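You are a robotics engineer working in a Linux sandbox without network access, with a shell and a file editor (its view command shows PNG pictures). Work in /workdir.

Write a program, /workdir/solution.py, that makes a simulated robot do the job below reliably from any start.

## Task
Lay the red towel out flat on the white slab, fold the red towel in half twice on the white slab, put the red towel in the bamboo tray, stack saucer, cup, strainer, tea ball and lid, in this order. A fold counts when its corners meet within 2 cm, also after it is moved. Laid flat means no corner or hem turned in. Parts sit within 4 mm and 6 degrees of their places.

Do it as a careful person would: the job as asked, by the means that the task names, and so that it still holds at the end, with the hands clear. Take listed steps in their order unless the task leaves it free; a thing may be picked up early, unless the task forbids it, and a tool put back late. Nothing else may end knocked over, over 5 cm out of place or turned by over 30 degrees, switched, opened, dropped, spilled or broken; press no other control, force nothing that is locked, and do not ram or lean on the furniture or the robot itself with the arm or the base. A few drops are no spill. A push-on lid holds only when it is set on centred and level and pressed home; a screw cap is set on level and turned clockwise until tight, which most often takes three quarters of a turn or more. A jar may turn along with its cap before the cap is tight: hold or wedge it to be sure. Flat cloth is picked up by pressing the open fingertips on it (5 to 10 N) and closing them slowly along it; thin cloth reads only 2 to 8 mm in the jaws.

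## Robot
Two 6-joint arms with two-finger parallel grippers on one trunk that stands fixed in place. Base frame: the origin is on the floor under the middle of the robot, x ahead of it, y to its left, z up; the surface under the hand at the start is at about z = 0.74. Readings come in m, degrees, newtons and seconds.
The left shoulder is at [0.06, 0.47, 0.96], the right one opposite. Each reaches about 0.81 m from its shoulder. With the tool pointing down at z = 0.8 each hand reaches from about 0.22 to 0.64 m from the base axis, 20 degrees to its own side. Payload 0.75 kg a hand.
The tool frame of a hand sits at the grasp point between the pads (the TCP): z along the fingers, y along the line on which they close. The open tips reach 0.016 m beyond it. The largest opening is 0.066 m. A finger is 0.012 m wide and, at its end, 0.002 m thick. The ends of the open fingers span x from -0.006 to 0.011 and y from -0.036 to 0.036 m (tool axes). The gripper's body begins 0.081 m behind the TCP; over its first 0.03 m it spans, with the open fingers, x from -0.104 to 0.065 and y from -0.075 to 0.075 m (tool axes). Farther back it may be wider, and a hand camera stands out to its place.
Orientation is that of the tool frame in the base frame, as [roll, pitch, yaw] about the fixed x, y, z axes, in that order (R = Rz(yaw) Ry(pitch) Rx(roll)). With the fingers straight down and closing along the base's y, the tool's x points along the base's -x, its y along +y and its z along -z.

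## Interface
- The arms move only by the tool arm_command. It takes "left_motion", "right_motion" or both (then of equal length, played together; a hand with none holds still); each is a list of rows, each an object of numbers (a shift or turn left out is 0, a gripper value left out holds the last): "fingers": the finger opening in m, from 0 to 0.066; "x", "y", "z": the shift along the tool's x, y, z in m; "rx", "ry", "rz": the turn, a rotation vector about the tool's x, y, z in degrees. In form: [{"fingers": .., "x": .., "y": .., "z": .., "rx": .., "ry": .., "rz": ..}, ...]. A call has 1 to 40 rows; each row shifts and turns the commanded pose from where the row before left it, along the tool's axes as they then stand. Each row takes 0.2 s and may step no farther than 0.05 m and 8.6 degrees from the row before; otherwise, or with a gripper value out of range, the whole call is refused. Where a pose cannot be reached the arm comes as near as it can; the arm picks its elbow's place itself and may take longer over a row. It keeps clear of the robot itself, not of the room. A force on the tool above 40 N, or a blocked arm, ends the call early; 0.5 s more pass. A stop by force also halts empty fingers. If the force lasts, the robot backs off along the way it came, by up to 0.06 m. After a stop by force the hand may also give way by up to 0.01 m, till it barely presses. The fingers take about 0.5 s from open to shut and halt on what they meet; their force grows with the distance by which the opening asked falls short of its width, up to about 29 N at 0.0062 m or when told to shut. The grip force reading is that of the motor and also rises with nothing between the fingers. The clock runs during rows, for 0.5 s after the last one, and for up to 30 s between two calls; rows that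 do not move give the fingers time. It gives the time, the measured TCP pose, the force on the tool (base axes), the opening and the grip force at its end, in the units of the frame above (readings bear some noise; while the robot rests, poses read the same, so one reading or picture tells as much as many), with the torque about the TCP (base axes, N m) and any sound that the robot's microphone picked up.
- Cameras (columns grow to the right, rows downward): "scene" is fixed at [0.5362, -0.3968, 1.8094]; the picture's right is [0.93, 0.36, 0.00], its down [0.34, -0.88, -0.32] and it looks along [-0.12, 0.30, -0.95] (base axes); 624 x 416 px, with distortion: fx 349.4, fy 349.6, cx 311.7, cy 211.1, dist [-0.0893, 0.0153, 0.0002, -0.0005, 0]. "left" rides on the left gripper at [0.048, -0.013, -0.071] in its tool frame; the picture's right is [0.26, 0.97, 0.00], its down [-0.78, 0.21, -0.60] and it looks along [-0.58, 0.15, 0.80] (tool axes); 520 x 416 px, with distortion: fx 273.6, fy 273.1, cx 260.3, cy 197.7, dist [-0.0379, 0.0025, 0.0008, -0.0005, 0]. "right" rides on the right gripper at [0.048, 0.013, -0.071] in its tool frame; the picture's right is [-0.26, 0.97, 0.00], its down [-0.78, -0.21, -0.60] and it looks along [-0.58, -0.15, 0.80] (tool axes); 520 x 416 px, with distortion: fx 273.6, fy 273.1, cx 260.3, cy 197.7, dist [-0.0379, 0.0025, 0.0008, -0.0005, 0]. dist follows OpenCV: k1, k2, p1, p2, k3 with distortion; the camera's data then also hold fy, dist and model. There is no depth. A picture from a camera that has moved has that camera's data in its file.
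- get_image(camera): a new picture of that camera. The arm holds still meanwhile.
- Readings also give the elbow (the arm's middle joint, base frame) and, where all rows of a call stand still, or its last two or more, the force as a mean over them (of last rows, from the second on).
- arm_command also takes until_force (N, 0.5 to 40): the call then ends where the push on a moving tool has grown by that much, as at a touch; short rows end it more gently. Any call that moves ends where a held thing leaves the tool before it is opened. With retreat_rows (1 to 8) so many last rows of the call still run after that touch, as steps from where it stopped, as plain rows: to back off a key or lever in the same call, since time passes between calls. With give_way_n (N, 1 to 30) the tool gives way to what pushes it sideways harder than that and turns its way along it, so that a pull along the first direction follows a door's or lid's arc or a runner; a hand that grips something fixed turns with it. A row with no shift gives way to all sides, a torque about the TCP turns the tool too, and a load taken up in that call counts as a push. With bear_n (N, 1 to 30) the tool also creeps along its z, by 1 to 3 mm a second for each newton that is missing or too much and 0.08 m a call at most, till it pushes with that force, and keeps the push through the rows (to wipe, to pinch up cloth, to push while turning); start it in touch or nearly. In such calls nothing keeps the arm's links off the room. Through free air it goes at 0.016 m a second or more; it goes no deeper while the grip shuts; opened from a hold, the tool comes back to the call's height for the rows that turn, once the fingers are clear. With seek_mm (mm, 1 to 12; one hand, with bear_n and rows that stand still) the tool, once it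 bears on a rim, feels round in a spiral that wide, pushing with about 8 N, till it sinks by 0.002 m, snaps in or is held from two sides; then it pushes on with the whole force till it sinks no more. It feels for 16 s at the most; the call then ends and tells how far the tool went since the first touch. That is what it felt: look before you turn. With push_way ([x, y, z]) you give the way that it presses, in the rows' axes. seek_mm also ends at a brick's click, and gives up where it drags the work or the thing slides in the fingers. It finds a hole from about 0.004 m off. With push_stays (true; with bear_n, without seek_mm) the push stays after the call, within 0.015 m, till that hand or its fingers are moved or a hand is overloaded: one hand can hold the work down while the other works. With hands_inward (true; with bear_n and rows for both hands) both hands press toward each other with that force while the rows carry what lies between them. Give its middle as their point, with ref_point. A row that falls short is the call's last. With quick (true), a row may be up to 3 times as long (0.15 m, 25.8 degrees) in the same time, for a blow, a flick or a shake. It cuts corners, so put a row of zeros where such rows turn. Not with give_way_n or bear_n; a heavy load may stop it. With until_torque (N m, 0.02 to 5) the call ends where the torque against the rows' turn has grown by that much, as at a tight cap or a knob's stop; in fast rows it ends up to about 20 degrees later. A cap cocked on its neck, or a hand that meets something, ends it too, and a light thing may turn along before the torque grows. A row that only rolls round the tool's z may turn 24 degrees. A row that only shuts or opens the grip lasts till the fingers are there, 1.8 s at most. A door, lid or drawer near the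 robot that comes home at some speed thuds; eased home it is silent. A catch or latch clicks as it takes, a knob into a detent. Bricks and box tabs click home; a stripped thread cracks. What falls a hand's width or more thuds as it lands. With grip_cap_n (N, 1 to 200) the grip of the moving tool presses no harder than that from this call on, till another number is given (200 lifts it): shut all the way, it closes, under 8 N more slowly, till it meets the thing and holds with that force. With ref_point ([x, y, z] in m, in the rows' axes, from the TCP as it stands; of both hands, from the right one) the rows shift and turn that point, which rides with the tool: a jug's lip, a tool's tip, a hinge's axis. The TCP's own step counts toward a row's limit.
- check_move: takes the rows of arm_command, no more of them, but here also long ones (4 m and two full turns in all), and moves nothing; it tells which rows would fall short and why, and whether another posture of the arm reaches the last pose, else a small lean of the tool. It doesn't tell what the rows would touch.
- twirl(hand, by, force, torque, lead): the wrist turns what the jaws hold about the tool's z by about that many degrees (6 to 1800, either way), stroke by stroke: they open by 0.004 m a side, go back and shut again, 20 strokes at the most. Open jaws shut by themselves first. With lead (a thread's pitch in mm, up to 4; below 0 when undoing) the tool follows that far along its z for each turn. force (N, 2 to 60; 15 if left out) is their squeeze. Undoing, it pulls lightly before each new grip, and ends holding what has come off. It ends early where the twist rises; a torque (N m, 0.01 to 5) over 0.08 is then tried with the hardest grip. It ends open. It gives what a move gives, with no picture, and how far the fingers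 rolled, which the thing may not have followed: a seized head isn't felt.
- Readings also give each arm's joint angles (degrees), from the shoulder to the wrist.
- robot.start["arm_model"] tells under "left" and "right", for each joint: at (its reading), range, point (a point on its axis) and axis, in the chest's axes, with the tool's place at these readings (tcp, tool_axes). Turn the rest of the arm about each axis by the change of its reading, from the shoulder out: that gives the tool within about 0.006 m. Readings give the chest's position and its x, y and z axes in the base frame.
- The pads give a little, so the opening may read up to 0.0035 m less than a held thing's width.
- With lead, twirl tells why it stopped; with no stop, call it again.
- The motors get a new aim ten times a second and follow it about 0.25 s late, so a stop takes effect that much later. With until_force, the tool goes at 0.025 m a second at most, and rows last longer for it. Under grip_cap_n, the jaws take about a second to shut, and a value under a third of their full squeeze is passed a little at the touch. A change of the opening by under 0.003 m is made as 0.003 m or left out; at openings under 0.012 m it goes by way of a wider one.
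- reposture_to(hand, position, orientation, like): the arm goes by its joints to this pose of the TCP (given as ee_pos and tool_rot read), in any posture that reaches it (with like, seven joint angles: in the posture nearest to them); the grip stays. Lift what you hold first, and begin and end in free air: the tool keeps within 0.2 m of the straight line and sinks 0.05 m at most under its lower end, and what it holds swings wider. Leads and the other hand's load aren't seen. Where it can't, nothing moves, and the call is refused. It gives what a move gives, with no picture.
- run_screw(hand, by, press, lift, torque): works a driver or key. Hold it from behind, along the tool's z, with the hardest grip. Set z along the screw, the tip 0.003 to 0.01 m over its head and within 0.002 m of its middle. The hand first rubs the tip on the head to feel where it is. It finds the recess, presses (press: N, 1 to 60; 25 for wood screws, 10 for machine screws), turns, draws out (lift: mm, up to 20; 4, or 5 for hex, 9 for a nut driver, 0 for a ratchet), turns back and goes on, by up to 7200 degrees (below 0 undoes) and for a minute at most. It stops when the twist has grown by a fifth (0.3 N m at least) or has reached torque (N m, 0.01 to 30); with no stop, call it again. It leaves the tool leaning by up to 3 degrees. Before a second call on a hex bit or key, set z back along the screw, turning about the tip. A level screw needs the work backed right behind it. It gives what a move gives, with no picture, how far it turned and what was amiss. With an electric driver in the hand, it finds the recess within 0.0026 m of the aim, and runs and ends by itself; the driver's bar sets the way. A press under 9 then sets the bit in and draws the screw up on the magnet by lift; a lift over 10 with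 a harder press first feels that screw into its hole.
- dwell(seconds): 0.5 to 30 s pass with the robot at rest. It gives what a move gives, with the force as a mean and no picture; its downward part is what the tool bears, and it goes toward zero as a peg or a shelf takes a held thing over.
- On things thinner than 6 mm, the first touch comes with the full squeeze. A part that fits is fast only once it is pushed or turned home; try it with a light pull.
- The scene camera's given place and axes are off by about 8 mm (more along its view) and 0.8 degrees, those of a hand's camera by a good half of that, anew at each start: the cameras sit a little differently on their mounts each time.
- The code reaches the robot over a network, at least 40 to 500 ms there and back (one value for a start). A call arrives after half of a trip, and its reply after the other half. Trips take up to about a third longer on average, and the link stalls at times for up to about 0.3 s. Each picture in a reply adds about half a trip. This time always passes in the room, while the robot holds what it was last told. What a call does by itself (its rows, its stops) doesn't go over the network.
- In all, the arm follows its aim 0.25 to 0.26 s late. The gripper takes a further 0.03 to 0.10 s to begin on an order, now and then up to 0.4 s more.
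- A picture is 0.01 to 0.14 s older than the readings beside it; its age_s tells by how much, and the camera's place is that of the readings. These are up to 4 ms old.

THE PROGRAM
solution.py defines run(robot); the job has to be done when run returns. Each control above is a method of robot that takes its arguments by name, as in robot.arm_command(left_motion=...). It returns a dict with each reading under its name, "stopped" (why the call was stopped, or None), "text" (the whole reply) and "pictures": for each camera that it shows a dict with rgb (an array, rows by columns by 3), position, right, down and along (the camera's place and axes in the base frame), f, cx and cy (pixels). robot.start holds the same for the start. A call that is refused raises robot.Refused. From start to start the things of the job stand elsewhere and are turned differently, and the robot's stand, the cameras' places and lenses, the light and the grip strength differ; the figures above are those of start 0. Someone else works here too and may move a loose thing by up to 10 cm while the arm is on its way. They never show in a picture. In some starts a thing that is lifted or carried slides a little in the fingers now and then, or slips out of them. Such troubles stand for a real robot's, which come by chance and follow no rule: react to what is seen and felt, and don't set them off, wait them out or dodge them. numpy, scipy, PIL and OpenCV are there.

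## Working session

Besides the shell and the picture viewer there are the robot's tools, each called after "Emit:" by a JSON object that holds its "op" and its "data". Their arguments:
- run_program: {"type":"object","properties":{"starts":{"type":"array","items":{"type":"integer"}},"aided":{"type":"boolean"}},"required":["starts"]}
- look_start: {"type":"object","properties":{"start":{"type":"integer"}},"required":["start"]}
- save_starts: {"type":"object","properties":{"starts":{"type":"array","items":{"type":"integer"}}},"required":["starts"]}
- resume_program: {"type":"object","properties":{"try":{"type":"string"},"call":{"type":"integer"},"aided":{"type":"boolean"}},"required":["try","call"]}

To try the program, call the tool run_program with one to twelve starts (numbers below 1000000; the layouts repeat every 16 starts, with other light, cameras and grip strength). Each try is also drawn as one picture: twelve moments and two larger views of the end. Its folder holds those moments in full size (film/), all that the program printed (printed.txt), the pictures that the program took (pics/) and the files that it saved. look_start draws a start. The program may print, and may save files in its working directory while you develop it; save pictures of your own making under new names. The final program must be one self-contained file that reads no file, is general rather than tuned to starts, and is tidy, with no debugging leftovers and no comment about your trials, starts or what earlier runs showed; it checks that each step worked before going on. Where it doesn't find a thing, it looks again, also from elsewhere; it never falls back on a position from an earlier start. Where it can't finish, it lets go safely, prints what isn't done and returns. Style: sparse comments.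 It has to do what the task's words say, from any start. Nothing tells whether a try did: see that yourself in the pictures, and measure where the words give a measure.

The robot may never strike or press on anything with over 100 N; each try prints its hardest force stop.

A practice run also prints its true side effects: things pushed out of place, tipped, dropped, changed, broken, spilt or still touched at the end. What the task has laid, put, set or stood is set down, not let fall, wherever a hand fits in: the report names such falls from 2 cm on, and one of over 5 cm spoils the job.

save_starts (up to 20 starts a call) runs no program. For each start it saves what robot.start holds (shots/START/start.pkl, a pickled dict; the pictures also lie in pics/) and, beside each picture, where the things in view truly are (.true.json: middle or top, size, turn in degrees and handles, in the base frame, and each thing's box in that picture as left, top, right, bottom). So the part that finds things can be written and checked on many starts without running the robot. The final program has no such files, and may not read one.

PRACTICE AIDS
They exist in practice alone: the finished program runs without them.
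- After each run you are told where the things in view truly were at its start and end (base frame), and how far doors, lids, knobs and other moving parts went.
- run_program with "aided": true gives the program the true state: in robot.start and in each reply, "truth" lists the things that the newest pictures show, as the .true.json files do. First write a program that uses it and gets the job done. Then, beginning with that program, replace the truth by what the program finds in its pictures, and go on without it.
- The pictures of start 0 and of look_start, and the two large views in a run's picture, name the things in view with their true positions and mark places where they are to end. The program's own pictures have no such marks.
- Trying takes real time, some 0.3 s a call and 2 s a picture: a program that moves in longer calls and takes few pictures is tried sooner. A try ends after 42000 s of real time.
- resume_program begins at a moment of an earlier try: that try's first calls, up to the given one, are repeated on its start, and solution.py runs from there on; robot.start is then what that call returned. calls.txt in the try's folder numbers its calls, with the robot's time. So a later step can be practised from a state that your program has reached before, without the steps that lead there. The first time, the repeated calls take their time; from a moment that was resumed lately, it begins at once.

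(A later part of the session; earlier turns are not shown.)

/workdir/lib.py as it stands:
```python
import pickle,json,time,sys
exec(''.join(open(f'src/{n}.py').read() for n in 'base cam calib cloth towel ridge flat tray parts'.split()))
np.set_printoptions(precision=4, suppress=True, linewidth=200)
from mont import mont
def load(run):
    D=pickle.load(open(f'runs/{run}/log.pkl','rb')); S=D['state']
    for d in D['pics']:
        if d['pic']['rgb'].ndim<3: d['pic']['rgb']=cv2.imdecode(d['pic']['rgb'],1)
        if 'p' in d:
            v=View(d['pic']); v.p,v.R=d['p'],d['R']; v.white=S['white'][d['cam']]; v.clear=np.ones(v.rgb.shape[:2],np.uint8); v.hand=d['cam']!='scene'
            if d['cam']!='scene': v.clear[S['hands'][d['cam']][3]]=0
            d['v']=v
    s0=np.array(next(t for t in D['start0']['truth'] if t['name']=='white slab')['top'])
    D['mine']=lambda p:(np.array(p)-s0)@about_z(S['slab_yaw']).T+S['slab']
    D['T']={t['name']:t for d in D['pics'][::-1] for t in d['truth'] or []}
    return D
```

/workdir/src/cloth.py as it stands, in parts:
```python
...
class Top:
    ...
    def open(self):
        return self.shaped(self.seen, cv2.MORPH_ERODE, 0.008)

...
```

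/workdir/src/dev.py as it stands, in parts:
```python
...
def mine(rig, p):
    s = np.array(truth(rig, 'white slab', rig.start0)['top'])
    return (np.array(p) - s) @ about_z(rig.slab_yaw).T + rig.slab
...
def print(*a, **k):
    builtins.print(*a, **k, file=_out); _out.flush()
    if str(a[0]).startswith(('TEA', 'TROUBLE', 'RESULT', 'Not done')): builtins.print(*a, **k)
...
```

```bash
cd /workdir && cat firsts.py zz.py raw.py; A=$(python3 firsts.py 161 fail); echo $A; H=.26 ST=.0015 C=4 CUT=0.1 python3 zz.py $A
```

```text
import sys,re,glob
# firsts.py run mode: picture indices of first / last smooth look per attempt
r,mode=sys.argv[1:3];out=[]
for d in sorted(glob.glob(f'runs/{r}_start*'),key=lambda d:int(d.split('start')[1])):
    ks=[];cur=[]
    for l in list(open(d+'/mine.txt'))+['END']:
        if x:=re.search(r'\[smooth #(\d+)',l): cur.append(x[1])
        if l.startswith(('FAILED','FLAT','END')) and cur:
            if mode=='first': ks.append(cur[0])
            if mode=='fail' and l.startswith('FAILED'): ks+=[cur[0],cur[len(cur)//3],cur[2*len(cur)//3],cur[-1]]
            cur=[]
    if ks: out.append(d[5:]+':'+','.join(ks))
print(' '.join(out))
exec(open('lib.py').read())
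# zz.py run:i,j ... : big top views centred on the towel
import os
ims=[];lab=[]
for a in sys.argv[1:]:
    r,ks=a.split(':');D=load(r)
    for k in ks.split(','):
        for i in ([int(k)] if k.lstrip('-').isdigit() else [i for i,d in enumerate(D['pics']) if d['tag']==k and d['cam']=='scene']):
            d=D['pics'][i];t=next(t for t in d['truth'] if t['name']=='red towel')
            top=Top(d['v'],at(D['mine'](t['centre']),D['state']['table']+0.001),float(os.environ.get('H',0.23)),float(os.environ.get('ST',0.0011)))
            im=np.ascontiguousarray(np.clip(top.rgb*225,0,255).astype(np.uint8)[...,::-1])
            for c in D['mine'](t['own_corners']): cv2.circle(im,tuple(int(v) for v in top.pixels(c)),3,(0,255,0),1)
            n=len(im);cut=float(os.environ.get('CUT',0.13));ims.append(im[::-1,::-1][int(n*cut):int(n*(1-cut))]);lab.append('%s #%d %s %.2f'%(r[:3]+r[9:].join('s '),i,d['tag'],t['lies_open']))
mont(ims,'v/m.png',int(os.environ.get('C',3)),1,labels=lab)
import pickle,sys,os,cv2
from mont import mont
# raw.py run:tag,tag|i ... : raw pictures
ims=[];lab=[];W=int(os.environ.get('W',380))
for a in sys.argv[1:]:
    r,ks=a.split(':');D=pickle.load(open(f'runs/{r}/log.pkl','rb'))
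    for k in ks.split(','):
        for i in ([int(k)] if k.lstrip('-').isdigit() else [i for i,d in enumerate(D['pics']) if d['tag']==k and d['cam']!='scene']):
            d=D['pics'][i];im=d['pic']['rgb']
            if im.ndim<3: im=cv2.imdecode(im,1)
            im=im[...,::-1] if d['cam']=='scene' else im[::-1,::-1,::-1]
            ims.append(cv2.resize(im,(W,W*4//5),interpolation=cv2.INTER_AREA));lab.append('%s #%d %s'%(r[:3]+r[9:].join('s '),i,d['tag']))
mont(ims,'v/m.png',int(os.environ.get('C',4)),1,labels=lab)
161_start32:29,29,29,29,46,46,46,46,67,67,67,67 161_start35:109,109,109,109 161_start37:26,26,26,26,48,48,48,48 161_start39:72,72,72,72 161_start43:86,86,86,86
```

View /workdir/v/m.png

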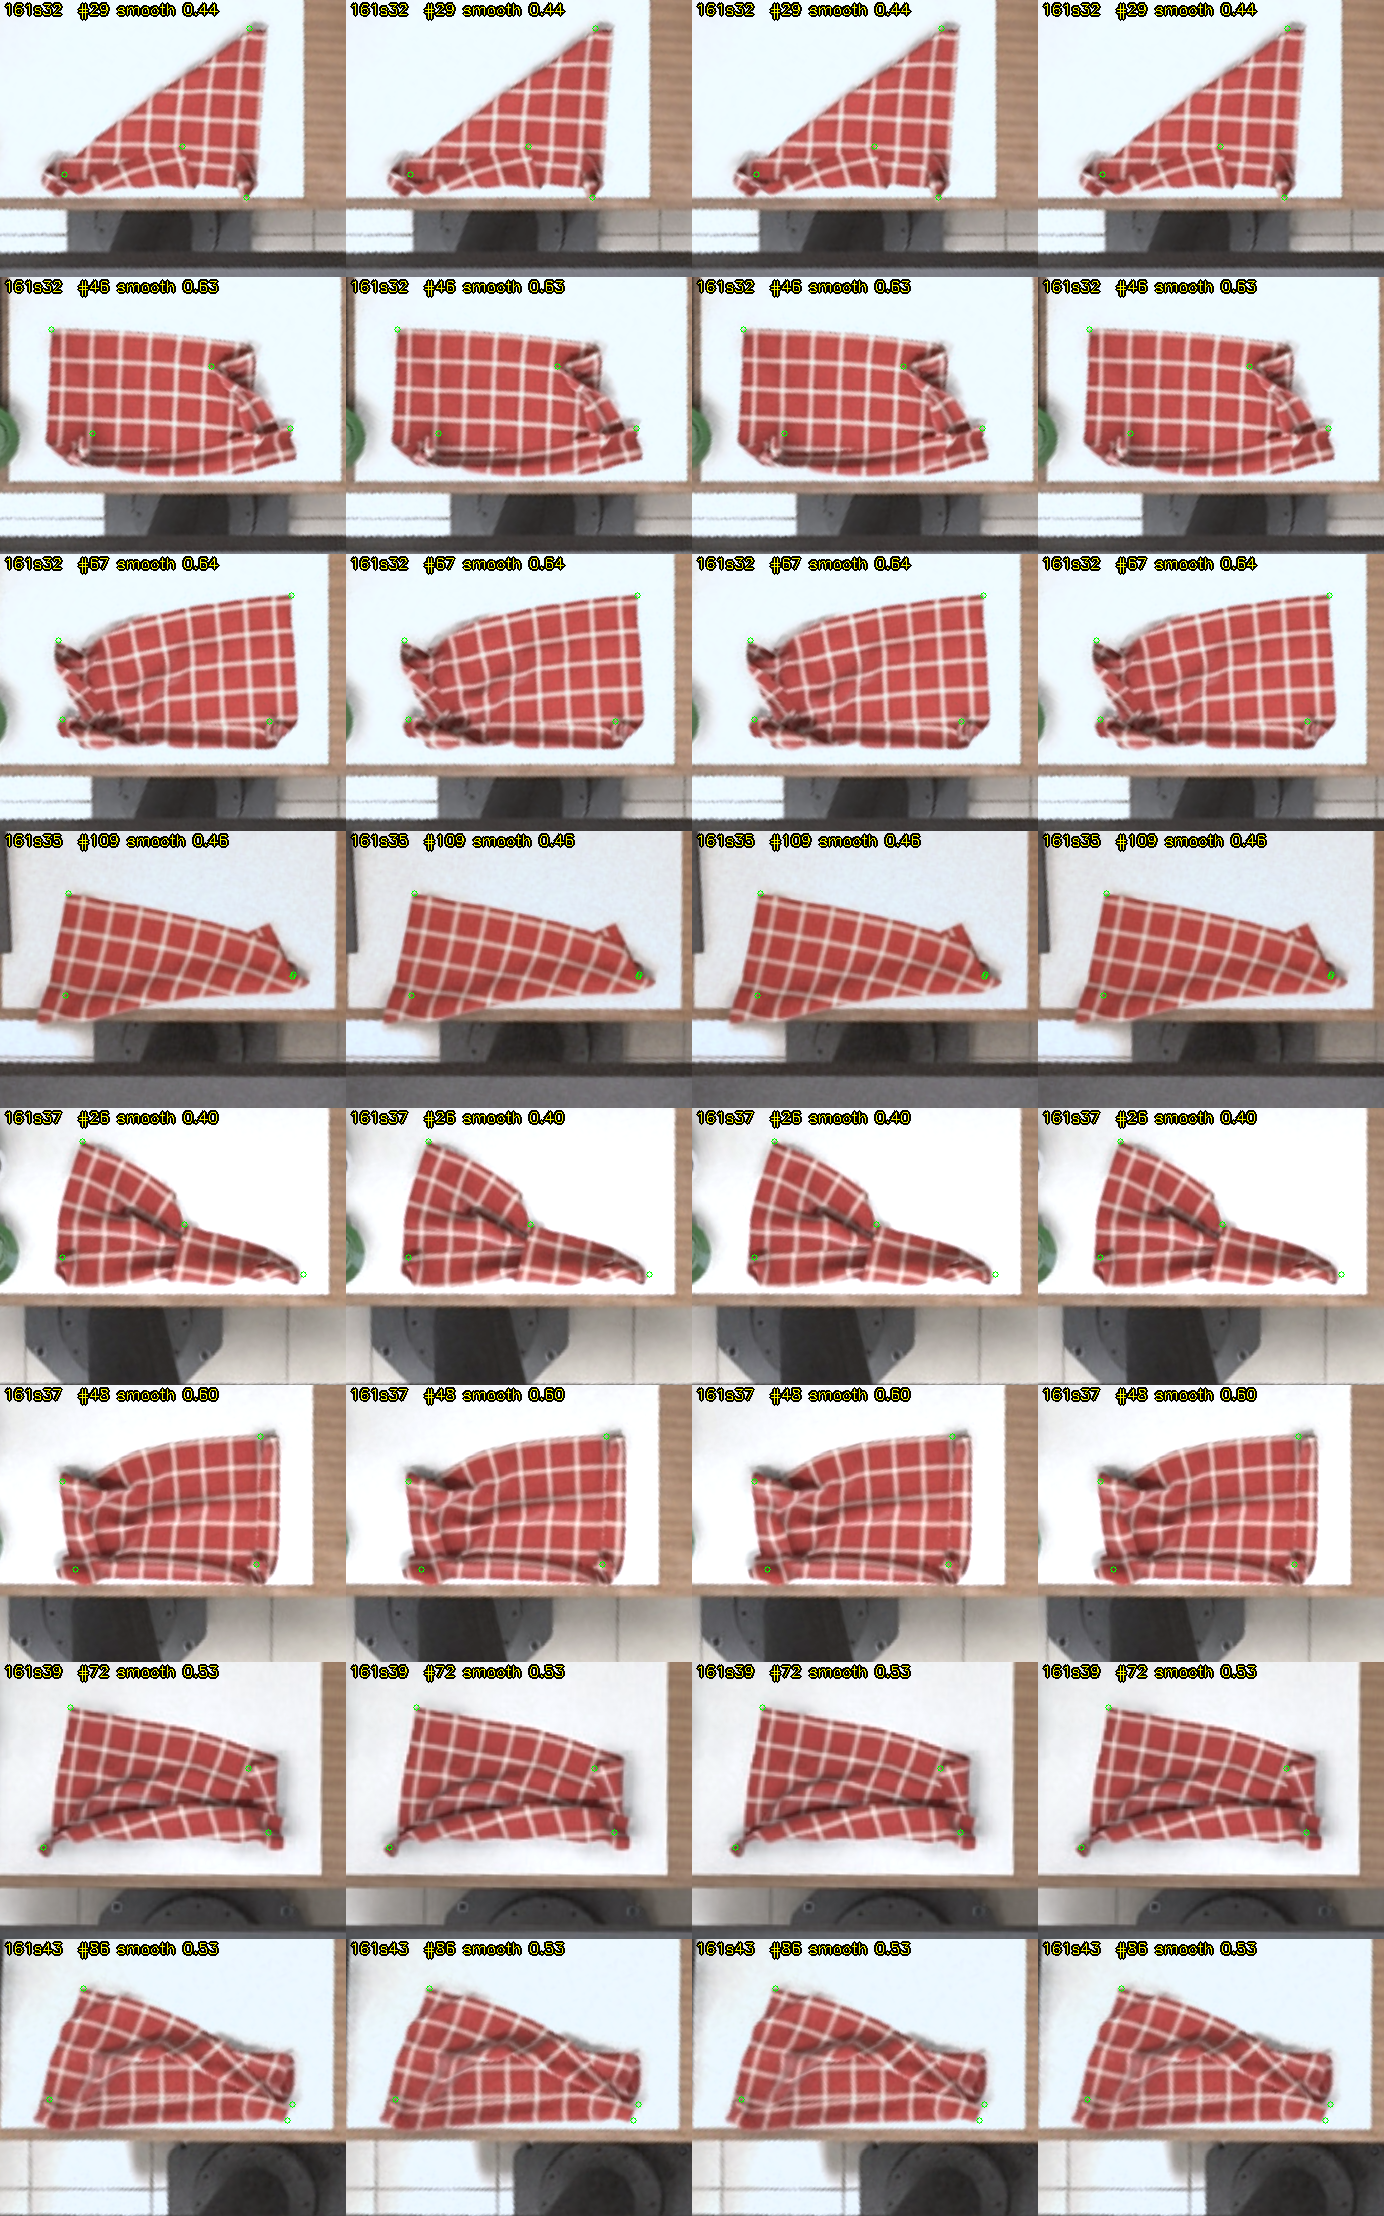

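```bash
cd /workdir && cat > ir.py <<'E'
import sys,glob,re,numpy as np
rows=[]
for pat in sys.argv[1:]:
  for f in sorted(glob.glob(f'runs/{pat}_start*/mine.txt')):
    prev=None;ir=None;s=f[5:8]+'s'+f[14:-9]
    for l in open(f):
        if l.startswith('   iron'): ir=l
        elif l.startswith('   angles'):
            m=re.match(r'   angles (\[.*?\]) (\[\[.*\]\])',l)
            if not m: continue
            a,d=np.array(eval(m[1])),np.array(eval(m[2]))
            if ir and prev is not None: rows.append((prev,(a,d))); s+=' | L%d>%d R%d>%d'%(prev[1][1,2],d[1,2],prev[1][2,2],d[2,2])
            prev=(a,d);ir=None
    print(s)
for k in (1,2):
    print(k,'truth-seen before',np.median([r[0][1][k] for r in rows],0),'after',np.median([r[1][1][k] for r in rows],0))
for k in range(4):
    A=np.array([[r[j][0][k],*r[j][1][k]] for r in rows for j in (0,1)])
    print(k,[(lo,len(B),np.median(B[:,:3],0).tolist()) for lo,hi in((-5,3),(3,8),(8,12),(12,16),(16,40)) for B in [A[(A[:,3]>=lo)&(A[:,3]<hi)]] if len(B)])
E
python3 ir.py 160 161
```

```text
160s0 | L3>3 R24>12
160s1 | L11>8 R6>0
160s10 | L14>14 R4>5 | L14>13 R5>6 | L13>12 R6>6 | L16>11 R6>6 | L11>11 R6>6 | L11>8 R6>6
160s11
160s2
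160s3 | L14>9 R13>12 | L9>8 R9>10
160s4
160s5 | L8>8 R2>0
160s6 | L5>7 R1>0 | L6>6 R0>0
160s7 | L19>11 R8>0
160s8 | L11>10 R0>0 | L10>10 R0>0 | L10>10 R0>0 | L10>7 R0>0
160s9 | L6>6 R0>0
161s32 | L0>0 R0>0
161s33 | L17>16 R3>0 | L16>15 R0>1 | L15>14 R1>2 | L16>14 R2>1 | L7>6 R0>0
161s34 | L0>0 R0>0 | L17>9 R12>7
161s35 | L10>9 R3>0 | L9>9 R0>0 | L14>9 R0>0
161s36 | L0>0 R10>10 | L0>0 R10>10 | L0>0 R10>9 | L0>0 R9>9 | L0>0 R9>7 | L0>0 R0>0 | L0>0 R1>1 | L0>0 R0>1
161s37 | L13>13 R2>3 | L13>15 R3>3 | L15>14 R3>3 | L14>12 R3>3 | L12>12 R3>3 | L12>10 R3>3
161s38 | L4>5 R10>10 | L5>4 R10>9 | L4>4 R9>10 | L3>3 R0>1
161s39 | L23>9 R6>0 | L15>14 R0>0 | L15>13 R0>0 | L13>9 R0>0
161s40 | L11>8 R0>0 | L12>12 R0>0 | L12>9 R0>0
161s41 | L4>4 R10>7 | L4>4 R7>9 | L4>5 R9>8 | L5>4 R9>9 | L0>0 R0>0
161s42 | L0>0 R0>0
161s43 | L9>5 R1>0 | L8>6 R1>0
1 truth-seen before [ 1. -1. 10.] after [1. 0. 8.]
2 truth-seen before [-1.  1.  3.] after [-2.  1.  1.]
0 [(-5, 98, [95.0, 0.5, 0.0]), (3, 6, [96.0, 0.0, -1.0]), (8, 13, [100.0, -1.0, -2.0]), (12, 8, [100.0, -5.0, -0.5]), (16, 1, [104.0, -7.0, -1.0])]
1 [(-5, 24, [102.5, -2.0, -2.0]), (3, 29, [95.0, -1.0, 1.0]), (8, 34, [109.5, 2.0, -2.0]), (12, 31, [116.0, 4.0, -3.0]), (16, 8, [121.0, 2.5, 0.0])]
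2 [(-5, 66, [93.0, -2.5, 0.5]), (3, 31, [96.0, -1.0, 0.0]), (8, 24, [111.0, 2.0, 3.0]), (12, 4, [100.0, 1.0, -6.0]), (16, 1, [117.0, -12.0, 2.0])]
3 [(-5, 96, [94.0, 1.0, 0.0]), (3, 5, [86.0, 1.0, -2.0]), (8, 5, [77.0, 5.0, -2.0]), (12, 10, [103.0, -3.5, 5.0]), (16, 10, [93.0, -4.0, 2.0])]
```

```bash
cd /workdir && head -12 runs/161_start42/calls.txt; python3 - <<'E'
import pickle,numpy as np
for s in (32,35,38,42,43):
    D=pickle.load(open(f'runs/161_start{s}/log.pkl','rb'))
    M=D['moves'];P=D['pics']
    L=[l.split() for l in open(f'runs/161_start{s}/calls.txt') if l[0].isdigit()]
    t=np.array([float(l[1]) for l in L]);k=[l[3] for l in L]
    dt=np.diff(t); img=np.array([a=='get_image' for a in k[1:]]); after=np.array([a=='get_image' for a in k[:-1]])
    calls=set(p['call'] for p in P)
    ex=[(M[i]['clock']-M[i-1]['clock']-0.5-0.2*M[i]['n'],M[i]['n'],i in calls) for i in range(1,len(M))]
    ex=np.array(ex)
    print(s,'T',t[-1],'calls',len(L),'pics',len(P),'rows %.0f'%(0.2*sum(m['n'] for m in M)),'halves %.0f'%(0.5*len(M)),'extra nopic %.0f (med %.2f)'%(ex[ex[:,2]==0,0].sum(),np.median(ex[ex[:,2]==0,0])),'extra pic %.0f (med %.2f)'%(ex[ex[:,2]==1,0].sum(),np.median(ex[ex[:,2]==1,0])),'img dt %.2f'%np.median(dt[img]))
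E
cat src/tea.py
```

```text
1 3.7 s arm_command
2 4.1 s get_image
3 7.3 s arm_command
4 7.7 s get_image
5 8.2 s get_image
6 13.0 s arm_command
7 13.4 s get_image
8 13.9 s get_image
9 18.0 s arm_command
10 18.3 s get_image
11 18.8 s get_image
12 21.3 s arm_command
32 T 1286.8 calls 739 pics 173 rows 814 halves 268 extra nopic 133 (med 0.10) extra pic 71 (med 0.30) img dt 0.10
35 T 1197.0 calls 622 pics 146 rows 698 halves 226 extra nopic 167 (med 0.30) extra pic 106 (med 0.70) img dt 0.20
38 T 1419.9 calls 740 pics 247 rows 864 halves 236 extra nopic 119 (med 0.30) extra pic 200 (med 0.70) img dt 0.30
42 T 956.8 calls 485 pics 139 rows 541 halves 162 extra nopic 121 (med 0.40) extra pic 133 (med 1.00) img dt 0.40
43 T 1534.1 calls 897 pics 218 rows 1004 halves 326 extra nopic 130 (med 0.10) extra pic 73 (med 0.30) img dt 0.10


# ---------------------------------------------------------------- stacking the tea things

OVERVIEWS = [(0.25, 0.3, 0), (0.42, 0.24, 0), (0.4, 0.42, -30), (0.27, 0.16, 0), (0.5, 0.36, 0), (0.28, 0.44, 0)]
STAND = (0.185, 0.095)      # front of the robot's platform, and its top over the table


def hide(view, points):
    pixels = view.pixels(points)
    pixels = pixels[pixels[:, 0] > -1e3]
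    if len(pixels) > 2:
        cv2.fillConvexPoly(view.clear, cv2.convexHull(pixels.round().astype(np.int32)), 0)


def look_past(rig, h):
    """A view with the fingers masked as they stand, and with them what they hold, which is measured anew."""
    view = rig.look(h)
    tip, R = h.pose
    ends = np.array([[(x, y, z) for x in xs for y in (-0.001, thick)] for xs, thick, z in (((-0.007, 0.007), 0.003, 0.001), ((-0.028, 0.024), 0.034, -0.07))])
    view.clear[:] = 1
    for side in (-1, 1):
        hide(view, tip + (np.linspace(*ends, 15).reshape(-1, 3) + [0, h.gap / 2, 0]) * [1, side, 1] @ R.T)
    if h.load:
        part, foot, axis = h.load[0], tip + R @ h.load[1], R @ h.load[2]
        if part is not BALL:
            fits = [fit_rings([view], part, foot, axis, *doubt) for doubt in ((0.004, 0.0015, 0.2), (0.01, 0.004, 8.0))]
            fit = fits[int(np.nan_to_num(fits[1][2]) > np.nan_to_num(fits[0][2]) + 0.15)]
            if np.linalg.norm(fit[0] - foot) > 0.0025 or fit is fits[1] or not fit[2] > 0.55: print('   in hand', ((fit[0] - foot) * 1000).round(1), np.degrees(fit[1] - axis).round(1), np.round([f[2] for f in fits], 2), h.gap, off_truth(rig, part, *fit[:2])) #D
            if fit[2] > 0.5:
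                foot, axis = fit[:2]
                h.load = (part, R.T @ (foot - tip), R.T @ axis)
        hide(view, np.concatenate([foot + z * axis + (part.radius + 0.001) * ROUND @ upright(axis).T for z in (0, part.rings[0, 1])]))
    return view


def room(rig, h, tip, R, gap, but):
    """Least distance from the hand in this pose to the tea things, the table and the robot's platform."""
    centres, radii = h.balls(tip, R, gap)
    gaps = [np.hypot(np.maximum(centres[:, 0] - STAND[0], 0), np.maximum(centres[:, 2] - rig.table - STAND[1], 0)) - radii,
            (centres[:, 2] - radii - rig.table - BOARD_TOP)[radii > 0.012]]
    for part in PARTS:
        if part.foot is not None and part not in but:
            aside = np.linalg.norm(centres[:, :2] - part.foot[:2], axis=1) - part.radius
            gaps.append(np.hypot(np.maximum(aside, 0), np.maximum(centres[:, 2] - part.foot[2] - part.height, 0)) - radii)
    return float(np.concatenate(gaps).min())


def under(part):
    return [part] + (under(part.base) if part.base else [])


def seat_of(part):
    return at(part.base.foot, SAUCER.foot[2] + sum(p.seat for p in under(part)))


def gripping(part, foot, axis, yaw, tilt):
    R = upright(axis) @ tool(yaw, tilt)
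    return foot + part.grip[1] * axis + part.grip[2] * R[:, 2], R


def opening(part):
    return min(OPEN, part.grip[0] + 0.02)


def plan_grip(rig, h, part):
    """Yaw and tilt of the grip, and the yaw at the stack, that leave the most room and are nearest to upright."""
    def best_yaw(foot, axis, tilt, but):
        ways = []
        for off in range(-90, 91, 15):
            tip, R = gripping(part, foot, axis, h.bearing(foot) + off, tilt)
            poses = [tip, tip + 0.03 * UP + 0.02 * R[:, 0], tip + 0.06 * UP]
            if all(h.reaches(p, R, 1.5) for p in poses):
                free = min(room(rig, h, p, R, opening(part), but) for p in poses)
                ways.append((min(free, 0.012) + min(free, 0.002) * 4 - 4e-5 * abs(off), h.bearing(foot) + off))
        return max(ways, default=(-1, 0))

    plans = []
    for tilt in range(-9, 50, 3):
        (a, yaw), (b, yaw_there) = best_yaw(part.foot, part.axis, tilt, under(part) if stacked(part, 0.03) else [part]), best_yaw(seat_of(part), UP, tilt, under(part))
        plans.append((a + b - 2e-4 * abs(tilt), yaw, tilt, yaw_there))
    if max(plans)[0] < 0:
        raise Trouble(f'the {part.name} cannot be gripped where it is')
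    return max(plans)[1:]


def stacked(part, within):
    return part.base is not None and part.base.foot is not None and dist(part.foot, part.base.foot) < within


def seated(part, within):
    return stacked(part, within) and part.axis[2] > np.cos(np.radians(5)) and abs(part.foot[2] - seat_of(part)[2]) < 0.0035


def has(h, part):
    return -0.0055 < h.gap - part.grip[0] < 0.0025


def move(rig, h, path, **options):
    """Raises Slip if the hand loses its load on the way."""
    for _ in range(2):
        played = rig.go({h: path}, **options)
        if h.load and not has(h, h.load[0]):
            raise Slip
        if played or not h.load:
            break
        path = path[-2:]


def travel(rig, h, tip, R):
    """Up, across over all the tea things, and down."""
    now, R_now = h.goal
    gap, hanging = (None, np.linalg.norm(h.load[1])) if h.load else (OPEN, 0.0)
    height = max([p.foot[2] + p.height for p in PARTS if p.foot is not None] + [rig.table + 0.08]) + hanging + 0.03
    if dist(now, tip) < 0.04 and np.linalg.norm(turn_between(R_now, R)) < 0.3:
        move(rig, h, [(tip, R, gap)], step=0.02, rest=1)
    else:
        move(rig, h, [(at(now, max(now[2], height)), None, gap), (at(tip, max(tip[2], height)), R), (tip, R)], step=0.025, rest=1)


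def likeliest(rig, views, part, centre, half, in_turn=True):
    """The part's foot: on the table or the board, clear of the others, or in its seat if that is ready."""
    taken = [(p.foot, p.radius) for p in PARTS if p.foot is not None and p is not part]
    found = [spot(views, part, centre, (rig.table, rig.table + BOARD_TOP), taken, half)]
    if in_turn and part.base:
        foot, score = spot(views, part, seat_of(part), [seat_of(part)[2]], (), 0.07)
        found += [(foot, score)] * (foot is not None and dist(foot, seat_of(part)) < 0.025)
    if in_turn: print('   spot', part.name, found) #D
    return max(found, key=lambda f: f[1])[0]


def search(rig, h, parts, views=3):
    """Finds these parts in pictures from above."""
    seen = []
    for x, y, yaw in OVERVIEWS[:views]:
        travel(rig, h, np.array([x, y, rig.table + 0.3]), tool(yaw))
        seen.append(look_past(rig, h))
    for part in parts:
        part.foot, part.axis = None, UP
    for part in sorted(parts, key=[SAUCER, CUP, LID, STRAINER, BALL].index):
        part.foot = likeliest(rig, seen, part, (0.5, 0.3), 0.34, len(parts) == 1)


def inspect(rig, h, part, R=None):
    """A close look at the part where it was last seen. Gives the view if it is there, and updates its pose."""
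    for again in range(2):
        inside = part is BALL and stacked(part, 0.02)
        top = part.foot + (STRAINER.height if inside else part.height) * UP
        R = h.lean(top + 0.05 * UP) if R is None else R
        if h.load:
            tip = top + R @ [0.025, 0.08, -0.12]
        else:
            tip = top + R @ ([0.03, 0, -0.12] if part is SAUCER else [0, 0, -0.085] if inside else [0.012, 0, -0.07])
        travel(rig, h, at(tip, max(tip[2], rig.table + 0.18 * bool(h.load))), R)
        view = look_past(rig, h)
        if inside:
            part.foot = ball_in(view, seat_of(part))
            if part.foot is not None: print('   ball', ((part.foot - seat_of(part)) * 1000).round(1), off_truth(rig, part, part.foot, UP)) #D
            return None if part.foot is None else view
        levels = [seat_of(part)[2]] if stacked(part, 0.012) else sorted([rig.table, rig.table + BOARD_TOP], key=lambda z: abs(z - part.foot[2]))
        if part is BALL:
            levels = [rig.table + BOARD_TOP * on_board(view, part.foot)]
        foot, axis, support = measure([view], part, part.foot, levels[:1] if h.load and not again else levels)
        if not support > 0.75 or stacked(part, 0.02): print('   see', part.name, foot, 'tilt %.0f support %.2f' % (np.degrees(np.arccos(axis[2])), support), off_truth(rig, part, foot, axis)) #D
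        if support > 0.58:
            if not (h.load and dist(foot, part.foot) < 0.003):
                part.foot, part.axis = foot, axis
            return view
        guess = likeliest(rig, [view], part, part.foot, 0.15)
        if guess is None or dist(guess, part.foot) < 0.005:
            return None
        part.foot, part.axis = guess, UP


def locate(rig, h, part, R=None):
    for views in (0, 3, 6):
        if views:
            search(rig, h, [part], views)
        view = part.foot is not None and inspect(rig, h, part, R)
        if view:
            return view
    raise Trouble(f'the {part.name} was not found')


def pick(rig, h, part):
    """Grips and lifts the part, and gives the yaw for the hand at the stack; None if it has to be tried again."""
    yaw, tilt, yaw_there = plan_grip(rig, h, part)
    tip, R = gripping(part, part.foot, part.axis, yaw, tilt)
    wide = part.grip[0] > 0.05
    back = 0.02 * wide * unit(R[:, 0] - R[:, 0] @ part.axis * part.axis)
    travel(rig, h, tip + back + (part.height - part.grip[1] + part.grip[2] + 0.02) * part.axis, R)
    foot, _, support = fit_rings([look_past(rig, h)], part, part.foot, part.axis, 0.006, 0.0004, 0.4)
    if not support > 0.5:
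        print('   above', ((foot - part.foot) * 1000).round(1), round(support, 2)) #D
        return None
    tip = gripping(part, foot, part.axis, yaw, tilt)[0]
    rig.go({h: [(None, None, opening(part)), (tip + back, R)]}, step=0.008)
    if wide:
        rig.settle([h], 0.001, 4, 0.002)
        rig.go({h: (tip, R)}, step=0.006)
    rig.settle([h], 0.0015, 5, 0.001 if part is BALL else 0.002)
    e = h.tip - tip #D
    rig.fingers([h], 0, grip_cap_n=part.grip[3])
    print('   at grip', (e * 1000).round(1), 'tilt', tilt, 'gap', h.gap, rig.last[h.name + '_grip_force']) #D
    if not has(h, part):
        rig.fingers([h], opening(part))
        rig.go({h: (h.goal[0] + 0.05 * UP,)}, step=0.012)
        return None
    tip, R = h.pose
    pad = R.T @ (foot + part.grip[1] * part.axis - tip) * [1, 0, 1]
    h.load = (part, pad - part.grip[1] * R.T @ part.axis, R.T @ part.axis)
    part.home = foot
    move(rig, h, [(h.goal[0] + 0.03 * UP,)], step=0.01)
    part.foot = None
    return yaw_there


def holding(h, target, yaw):
    """The pose that holds the load level with its foot at target."""
    level = upright(h.goal[1] @ h.load[2]).T @ h.goal[1]
    R = about_z(np.radians(yaw + 90 - heading(level[:, 1]))) @ level
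    return target - R @ h.load[1], R


def place(rig, h, yaw, bias):
    """Lets the held part go just over its seat."""
    part = h.load[0]
    base, mouth = part.base, part.base.height - part.seat

    def over(height):
        return holding(h, seat_of(part) + bias + height * UP, yaw)

    for k in range(4):
        known = base.foot
        if k or dist(h.tip, known) > 0.015:
            locate(rig, h, base, over(0)[1])
        if dist(base.foot, known) > 0.003:
            print('   base moved', ((base.foot - known) * 1000).round(1)) #D
            yaw = yaw + h.bearing(base.foot) - h.bearing(known)
            for p in under(base)[1:]:
                p.foot = p.foot + at(base.foot - known, 0)
        travel(rig, h, *over(mouth + 0.012))
        foot, _, support = fit_rings([look_past(rig, h)], SAUCER, SAUCER.foot, UP, 0.004, 0.0004, 0.4)
        print('   low', ((foot - SAUCER.foot) * 1000).round(1), round(support, 2)) #D
        if not support < 0.15:
            break
        move(rig, h, [(h.goal[0] + 0.04 * UP,)])
    move(rig, h, [over(mouth + 0.004)], step=0.006)
    rig.settle([h], 0.001, 5, 0.002)
    tip, R = over(0.003)
    rim = seat_of(part)[2] + mouth
    tip[2] = {BALL: rim - 0.0125, STRAINER: rim + 0.002 + 0.006 * abs(R[2, 0])}.get(part, tip[2])
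    move(rig, h, [(tip, R)], step=0.006)
    rig.settle([h], 0.0008 if part is CUP else 0.0012, 8, 0.002)
    print('   down', ((h.tip - over(0)[0]) * 1000).round(1), h.force) #D
    rig.look(h, 'down') #D
    rig.fingers([h], min(OPEN, part.grip[0] + (0.0025 if part is BALL else 0.012)))
    if part is BALL:
        rig.fingers([h], 0.02)
    h.load, part.foot, part.axis = None, seat_of(part), UP
    rig.go({h: (tip + 0.04 * UP,)}, step=0.008)


def set_down(rig, h, spot):
    part = h.load[0]
    travel(rig, h, *holding(h, spot + 0.02 * UP, h.bearing(spot)))
    move(rig, h, [holding(h, spot + 0.001 * UP, h.bearing(spot))], step=0.006)
    rig.settle([h], 0.003, 4, 0.001)
    rig.fingers([h], min(part.grip[0] + 0.014, OPEN))
    h.load, part.foot = None, spot
    rig.go({h: (h.goal[0] + 0.04 * UP,)}, step=0.01)


def stack(rig):
    h = rig.left
    search(rig, h, PARTS)
    locate(rig, h, SAUCER)
    vacant = []
    for part in PARTS[1:]:
        print(part.name, rig.last['clock']) #D
        inward = at(SAUCER.foot - part.base.foot, 0)
        bias = unit(inward) * min(np.linalg.norm(inward), 0.001) * (part is STRAINER)
        for k in range(8):
            view = locate(rig, h, part)
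            if part is CUP and stacked(CUP, 0.02):
                foot, _, support = fit_rings([view], SAUCER, SAUCER.foot, UP, 0.005, 0.0004, 0.4)
                SAUCER.foot = foot if support > 0.5 else SAUCER.foot
                print('   cup off', ((CUP.foot - SAUCER.foot) * 1000).round(1), round(support, 2)) #D
                bias = bias - 0.7 * at(CUP.foot - SAUCER.foot, 0) * seated(CUP, 0.004)
            if seated(part, {CUP: 0.0016 if k < 3 else 0.0033, BALL: 0.012}.get(part, 0.004)):
                break
            vacant += [part.foot] * (part in (CUP, STRAINER))
            try:
                yaw = pick(rig, h, part)
                spots = [p for p in vacant if all(q.foot is None or dist(p, q.foot) > q.radius + 0.04 for q in PARTS)]
                if yaw is not None and part is BALL and spots:
                    vacant = []     # set down once, the ball rocks onto its flat side and later lands without a leap
                    set_down(rig, h, min(spots, key=lambda p: dist(p, h.shoulder)))
                elif yaw is not None:
                    place(rig, h, yaw, bias)
            except Slip:
                print('   SLIP', h.gap, h.tip) #D
                h.load, part.foot, part.axis = None, seat_of(part) if dist(h.tip, seat_of(part)) < 0.02 else None, UP
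        else:
            raise Trouble(f'the {part.name} is not in its place')
```

```bash
cd /workdir && sed -n 1,45p src/parts.py; grep -n "def ball_in" -A22 src/parts.py; for s in 38 39; do sed -n '/^tea ball/,$p' runs/161_start$s/mine.txt | grep -v spot | head -24 | cut -c1-170; done; grep -h "^TEA" runs/*/mine.txt runs/0[67]*/printed.txt 2>/dev/null | cut -c1-100 | tail -24
```

```text
# ---------------------------------------------------------------- seeing the tea things

BOARD_TOP = 0.01
ROUND = np.array([direction(a) for a in range(0, 360, 6)])


class Part:
    """A round thing. Its rings are (radius, height over the foot, thickness, side on which green lies: 1 inside, -1 outside, 0 any).

    grip is (width, height, how far the fingertips go past it, force); seat is the foot's height over that of the part it stands in."""

    def __init__(self, name, radius, height, rings, grip=None, base=None, seat=0.0):
        self.name, self.radius, self.height, self.rings = name, radius, height, np.array(rings)
        self.grip, self.base, self.seat = grip, base, seat
        self.foot, self.home, self.axis = None, None, UP


def tea_set():
    saucer = Part('saucer', 0.051, 0.0145, [(0.0504, 0.0145, 0.003, 1), (0.0272, 0.012, 0, 0)])
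    cup = Part('cup', 0.031, 0.066, [(0.0273, 0.066, 0, -1), (0.031, 0.066, 0, 0)], (0.062, 0.06, 0.012, 22), saucer, 0.005)
    strainer = Part('strainer', 0.0314, 0.043, [(0.0314, 0.043, 0.002, 0), (0.0231, 0.043, 0, 0)], (0.0628, 0.042, 0.006, 12), cup, 0.0255)
    ball = Part('tea ball', 0.013, 0.026, [(0.0123, 0.0113, 0, 0)], (0.026, 0.0113, 0.002, 6), strainer, 0.002)
    lid = Part('lid', 0.032, 0.033, [(0.0322, 0.01, 0.003, 0), (0.0083, 0.031, 0, 0)], (0.017, 0.024, 0.007, 22), strainer, 0.036)
    return saucer, cup, strainer, ball, lid


PARTS = SAUCER, CUP, STRAINER, BALL, LID = tea_set()


def greenness(rgb):
    r, g, b = np.moveaxis(rgb, -1, 0)
    return (g - np.maximum(r, b)) / (g + 0.1)


def likeness(top, part):
    """How much the surroundings of each point look like this part from above, and how much of them is seen."""
    def mean(image, inner, outer):
        r = np.hypot(*np.mgrid[-32:33, -32:33]) * top.step
        kernel = ((r >= inner) & (r <= outer)).astype(np.float32)
        total, area = (cv2.filter2D((m * top.seen).astype(np.float32), -1, kernel / kernel.sum(), borderType=cv2.BORDER_CONSTANT) for m in (image, 1))
        return np.maximum(total, 0) / np.maximum(area, 0.2)

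    rgb = cv2.GaussianBlur(top.rgb, (0, 0), 0.6)
172:def ball_in(view, floor):
173-    """The tea ball's foot on the strainer's floor, or None."""
174-    top = Top(view, floor + BALL.rings[0, 1] * UP, 0.025, 0.0005)
175-    r, _, b = np.moveaxis(cv2.GaussianBlur(top.rgb, (0, 0), 1.5), -1, 0)
176-    brown = (r - b) / (r + 0.05)
177-    if top.value(brown, floor + 0.003 * ROUND).mean() < 0.065:
178-        return None
179-    spots = floor + np.concatenate([k * ROUND for k in np.arange(0, 0.008, 0.0005)])
180-    inner, outer = (top.value(brown, spots[:, None] + k * ROUND) for k in (0.012, 0.0145))
181-    return spots[np.argmax(np.sqrt(np.maximum(inner - outer, 0)).mean(1))]
tea ball 1051.6
   at grip [ 0.3 -2.   3.5] tilt 0 gap 0.0243 7.6
   SLIP 0.0 [0.4549 0.3682 0.7856]
   see tea ball [0.5537 0.4165 0.7391] tilt 0 support 0.57 T[ -310.6 -1188.7   742. ] t25
   see tea ball [0.2884 0.2855 0.7391] tilt 0 support 0.62 T[ -575.9 -1319.7   742. ] t25
   above [ 2.4 -1.8 -0.1] 0.43
   see tea ball [0.2883 0.2852 0.7391] tilt 0 support 0.60 T[ -576. -1320.   742.] t25
   above [ 1.7  0.1 -0.1] 0.48
   see tea ball [0.2885 0.2925 0.7391] tilt 0 support 0.55 T[ -575.8 -1312.7   742. ] t25
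   see tea ball [0.2884 0.2958 0.7391] tilt 0 support 0.52 T[ -575.9 -1309.4   742. ] t25
   see tea ball [0.2827 0.2785 0.7392] tilt 0 support 0.52 T[ -581.6 -1326.7   742. ] t25
   see tea ball [0.286  0.2895 0.7492] tilt 0 support 0.63 T[ -578.3 -1315.7   752. ] t25
   above [-4.  -3.9  0.1] 0.5
   see tea ball [0.2884 0.2917 0.7391] tilt 0 support 0.53 T[ -575.9 -1313.6   742. ] t25
   see tea ball [0.2879 0.2944 0.7391] tilt 0 support 0.55 T[ -576.5 -1310.8   742. ] t25
   see tea ball [0.2885 0.2887 0.7391] tilt 0 support 0.62 T[ -575.8 -1316.5   742. ] t25
   above [ 1.5 -4.  -0.1] 0.45
   see tea ball [0.2889 0.2875 0.7392] tilt 0 support 0.65 T[ -575.4 -1317.7   742. ] t25
   above [ 1.2 -1.9 -0.1] 0.5
   see tea ball [0.2829 0.2785 0.7391] tilt 0 support 0.57 T[ -581.4 -1326.8   742. ] t25
   see tea ball [0.288  0.2914 0.7391] tilt 0 support 0.55 T[ -576.3 -1313.8   742. ] t25
   see tea ball [0.2885 0.2896 0.7392] tilt 0 support 0.57 T[ -575.9 -1315.6   742. ] t25
   see tea ball [0.2887 0.2853 0.7392] tilt 0 support 0.62 T[ -575.7 -1319.9   742. ] t25
   above [ 1.  -1.3 -0.1] 0.4
tea ball 1080.7
   at grip [ 1.  -0.7  0.6] tilt 18 gap 0.025 4.5
   at grip [ 0.4 -1.  -0.8] tilt 18 gap 0.0253 3.8
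   see strainer [0.6811 0.2827 0.7717] tilt 0 support 0.81 T[ 0.6 -0.8  0.1] t0
   low [ 7.  -0.6  0. ] 0.2
   down [-0.6 -0.4 18.7] [-13.4   3.8   4.6]
   ball [ 3.7 -3.3  0. ] T[ 5.   0.6 -0.7] t136
lid 1148.0
   see lid [0.5617 0.4083 0.7454] tilt 14 support 0.63 T[ 1.  -0.2 -1.7] t18
   at grip [ 0.7 -0.3  0.1] tilt 21 gap 0.0156 20.3
   in hand [-0.8 -0.4  1.6] [-0. -0.  0.] [0.48 0.37] 0.0154 T[0.7 0.2 0.9] t5
   see strainer [0.6794 0.2843 0.7714] tilt 0 support 0.85 T[ 0.9 -0.3 -0.2] t0
   in hand [-1.   0.1  1.9] [0. 0. 0.] [0.51 0.56] 0.0154 T[0.7 1.  1.6] t7
   low [0. 0. 0.] nan
   down [ 0.4 -0.   3.4] [-15.7   3.9   1.9]
   see lid [0.6812 0.2837 0.8078] tilt 1 support 0.79 T[0.3 0.2 0.2] t0
TEA [('1.0', '31'), ('1.0', '14'), ('8.1', '-7'), ('0.0', '31')] 1176.2
TEA [('1.0', '31'), ('1.0', '14'), ('3.2', '-7'), ('0.0', '31')] 1534.0
TEA [('2.2', '31'), ('2.0', '14'), ('5.0', '-7'), ('1.0', '31')] 157.9
TEA [('2.2', '31'), ('1.4', '14'), ('7.2', '-7'), ('1.0', '31')] 184.5
TEA [('2.0', '31'), ('2.2', '14'), ('3.2', '-7'), ('0.0', '31')] 276.9
TEA [('1.4', '31'), ('2.2', '14'), ('7.0', '-7'), ('0.0', '31')] 212.5
TEA [('1.0', '31'), ('1.0', '15'), ('7.1', '-8'), ('1.0', '31')] 168.2
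TEA [('2.0', '31'), ('1.0', '14'), ('7.1', '-8'), ('1.0', '31')] 153.4
TEA [('3.0', '31'), ('1.0', '14'), ('7.0', '-7'), ('1.0', '31')] 178.4
TEA [('1.0', '31'), ('1.0', '14'), ('7.2', '-7'), ('0.0', '31')] 144.5
TEA [('1.0', '31'), ('1.4', '14'), ('5.4', '-7'), ('0.0', '31')] 196.1
TEA [('0.0', '31'), ('1.0', '14'), ('7.0', '-7'), ('1.4', '31')] 184.3
TEA [('1.4', '31'), ('0.0', '14'), ('6.4', '-7'), ('0.0', '31')] 161.0
TEA [('1.0', '31'), ('0.0', '14'), ('2.0', '-8'), ('0.0', '31')] 182.7
TEA [('2.2', '31'), ('1.0', '14'), ('6.1', '-7'), ('1.0', '31')] 240.0
TEA [('2.2', '31'), ('1.0', '14'), ('7.2', '-8'), ('1.0', '31')] 297.8
TEA [('0.0', '31'), ('2.2', '14'), ('1.0', '-7'), ('0.0', '31')] 209.0
TEA [('0.0', '31'), ('1.4', '15'), ('3.6', '-7'), ('1.0', '31')] 365.8
TEA [('0.0', '31'), ('1.4', '14'), ('7.1', '-8'), ('0.0', '31')] 377.9
TEA [('1.0', '31'), ('1.4', '14'), ('3.0', '-7'), ('1.4', '31')] 185.5
TEA [('2.0', '31'), ('1.0', '14'), ('1.0', '-7'), ('1.0', '31')] 220.6
TEA [('1.0', '31'), ('1.4', '14'), ('1.0', '-7'), ('1.0', '31')] 185.8
TEA [('2.2', '31'), ('1.0', '14'), ('0.0', '-8'), ('0.0', '31')] 172.2
TEA [('1.4', '31'), ('1.0', '14'), ('1.0', '-7'), ('1.0', '31')] 173.7
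TEA [('1.4', '31'), ('1.0', '14'), ('7.6', '-7'), ('1.0', '31')] 241.4
```

```bash
cd /workdir && python3 - <<'E'
import pickle,numpy as np
np.set_printoptions(precision=4,suppress=True)
D=pickle.load(open('runs/161_start38/log.pkl','rb'))
for m in D['moves']:
    if 1055<m['clock']<1085: print(m['clock'],m['n'],m['left']['tip'],(m['left']['tip']-m['left']['goal'])*1000,m['left']['gap'],m['stopped'],[l for l in m['text'].split('\n') if 'sound' in l or 'heard' in l])
for d in D['pics']:
    if 1050<d['clock']<1110:
        print(d['clock'],d['tag'],[(t['centre'],t.get('tilt')) for t in d['truth'] if 'ball' in t['name']])
print(D['state']['table'])
E
grep -h "at grip" runs/161_start*/mine.txt | awk '/gap 0.02/' ; grep -h "^TEA" runs/161_start*/mine.txt | cut -c1-90;  grep -h "SLIP\|in hand" runs/161_start*/mine.txt | cut -c1-130 | head -30
```

```text
1055.4 13 [0.5507 0.2781 0.8369] [-4.1683  1.7366 -8.2722] 0.066 None []
1057.7 4 [0.5677 0.2689 0.7977] [ 1.385  -3.5184  2.3119] 0.066 None []
1060.1 6 [0.5678 0.2739 0.7593] [2.0798 1.3235 0.1081] 0.048 None []
1061.2 2 [0.5657 0.2717 0.7573] [ 0.0288 -0.8278 -1.8848] 0.045 None []
1062.4 2 [0.5629 0.2721 0.7564] [-2.795  -0.5192 -2.7717] 0.045 None []
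1063.6 2 [0.5633 0.2742 0.7567] [-2.3372  1.6168 -2.4733] 0.045 None []
1064.8 2 [0.5718 0.2722 0.7636] [ 6.1111 -0.4071  4.4079] 0.045 None []
1066.0 2 [0.566  0.2705 0.7627] [ 0.3019 -2.0373  3.5095] 0.045 None []
1070.7 3 [0.5621 0.2745 0.783 ] [-3.5783  1.9118 -6.1641] 0.024 None []
1075.5 15 [0.4549 0.3682 0.7856] [0. 0. 0.] 0.0 stopped in row 15 (left hand): the held thing left the tool; the commanded pose is now the measured one ['heard: thud, thud']
1079.7 17 [0.2475 0.3005 1.0381] [-2.5173  0.5179 -1.0583] 0.066 None []
1083.1 11 [0.421  0.2391 1.0353] [ 0.9811 -0.9213 -3.8038] 0.066 None []
1051.6 inspect [([0.565, 0.274, 0.762], 13)]
1055.4 inspect [([0.565, 0.274, 0.762], 13)]
1057.7 pick [([0.565, 0.274, 0.762], 13)]
1079.7 search [([0.815, 1.656, 0.012], 51)]
1083.1 search [([0.864, 1.604, 0.011], 37)]
1086.5 search [([0.861, 1.606, 0.011], 25)]
1090.9 inspect [([0.861, 1.606, 0.011], 25)]
1095.8 search [([0.861, 1.606, 0.011], 25)]
1099.2 search [([0.861, 1.606, 0.011], 25)]
1102.5 search [([0.861, 1.606, 0.011], 25)]
1106.7 search [([0.861, 1.606, 0.011], 25)]
0.7391526177644667
   at grip [-0.7 -0.7 -0.1] tilt 0 gap 0.0252 4.1
   at grip [ 1.1 -0.5  0.7] tilt 0 gap 0.0247 5.9
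   at grip [-0.6 -0.  -0.6] tilt 0 gap 0.0248 8.6
   at grip [ 0.9 -0.3 -0.5] tilt 0 gap 0.0253 5.2
   at grip [-0.8 -0.3 -0.7] tilt 0 gap 0.025 7.0
   at grip [ 0.3 -1.2  0.6] tilt 0 gap 0.025 4.1
   at grip [ 0.1  0.3 -0.7] tilt 0 gap 0.025 5.7
   at grip [-1.   0.1  0.1] tilt 0 gap 0.025 7.6
   at grip [-0.8 -0.7 -0.6] tilt 0 gap 0.0251 8.2
   at grip [-0.2  1.5 -0.6] tilt 0 gap 0.0243 8.4
   at grip [1.1 0.3 0.6] tilt 0 gap 0.0246 8.1
   at grip [-0.3  1.4 -0.4] tilt 0 gap 0.0252 8.0
   at grip [ 0.3 -2.   3.5] tilt 0 gap 0.0243 7.6
   at grip [ 1.  -0.7  0.6] tilt 18 gap 0.025 4.5
   at grip [ 0.4 -1.  -0.8] tilt 18 gap 0.0253 3.8
   at grip [-0.6  1.3 -2.7] tilt 12 gap 0.0246 8.1
   at grip [-0.1 -0.7  0.2] tilt 0 gap 0.0246 7.5
   at grip [ 0.5 -0.5  0.9] tilt 0 gap 0.0241 7.8
   at grip [-0.1 -0.5 -0.4] tilt 0 gap 0.0248 7.9
   at grip [ 0.1  1.1 -0.1] tilt 0 gap 0.0244 8.1
   at grip [0.6 0.2 0.2] tilt 0 gap 0.0252 3.4
   at grip [-0.5  0.5 -1.5] tilt 0 gap 0.0249 6.7
   at grip [ 0.3 -0.1 -0.8] tilt 0 gap 0.0249 6.4
TEA [('2.2', '31'), ('1.4', '14'), ('1.4', '-7'), ('1.0', '31')] 1286.7
TEA [('0.0', '31'), ('2.0', '14'), ('1.0', '-7'), ('1.0', '31')] 1264.0
TEA [('1.4', '31'), ('1.0', '14'), ('3.6', '-7'), ('0.0', '31')] 1224.2
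TEA [('1.4', '31'), ('1.0', '14'), ('1.0', '-8'), ('1.0', '31')] 1196.7
TEA [('0.0', '31'), ('1.0', '14'), ('3.2', '-7'), ('1.0', '31')] 1345.1
TEA [('2.2', '31'), ('2.0', '14'), ('1.0', '-8'), ('0.0', '31')] 1364.2
TEA [('0.0', '31'), ('1.0', '14'), ('1465.5', '-791'), ('301.5', '-36')] 1419.7
TEA [('1.0', '31'), ('1.0', '14'), ('8.1', '-7'), ('0.0', '31')] 1176.2
TEA [('1.0', '31'), ('1.0', '14'), ('0.0', '-7'), ('0.0', '31')] 983.4
TEA [('0.0', '31'), ('1.0', '14'), ('0.0', '-7'), ('1.0', '31')] 1458.0
TEA [('0.0', '31'), ('1.4', '14'), ('1.0', '-7'), ('0.0', '31')] 956.5
TEA [('1.0', '31'), ('1.0', '14'), ('3.2', '-7'), ('0.0', '31')] 1534.0
   SLIP 0.0492 [0.6384 0.3181 0.8041]
   in hand [ 0.8 -2.9  4.2] [-0.7  5.6 -0.3] [0.65 0.8 ] 0.0156 T[1.8 2.1 4.4] t5
   in hand [-0.5  1.9  1.8] [-0.  -0.1 -0. ] [0.65 0.75] 0.0156 T[1.1 1.9 0.2] t3
   in hand [-1.3  1.4  0.2] [ 1.1 -1.3 -0. ] [0.71 0.88] 0.0609 T[-0.8  1.4  1.6] t1
   in hand [1.6 1.6 2.6] [-4.7  0.1 -0.3] [0.49 0.67] 0.0159 T[1.9 0.8 0.5] t3
   SLIP [(0.003, array([0.5753, 0.0944, 1.0628])), (0.0, array([ 0.5709, -0.1907,  1.0662]))]
   in hand [-3.4  2.5  3.6] [ 3.2 -2.6 -0.1] [0.62 0.93] 0.0585 T[-1.1  0.1  1.4] t3
   SLIP 0.0 [0.4549 0.3682 0.7856]
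   in hand [-0.8 -0.4  1.6] [-0. -0.  0.] [0.48 0.37] 0.0154 T[0.7 0.2 0.9] t5
   in hand [-1.   0.1  1.9] [0. 0. 0.] [0.51 0.56] 0.0154 T[0.7 1.  1.6] t7
   in hand [1.9 2.  6.1] [-4.8 -3.6 -0.4] [0.47 0.64] 0.0154 T[0.6 0.9 0.9] t5
```

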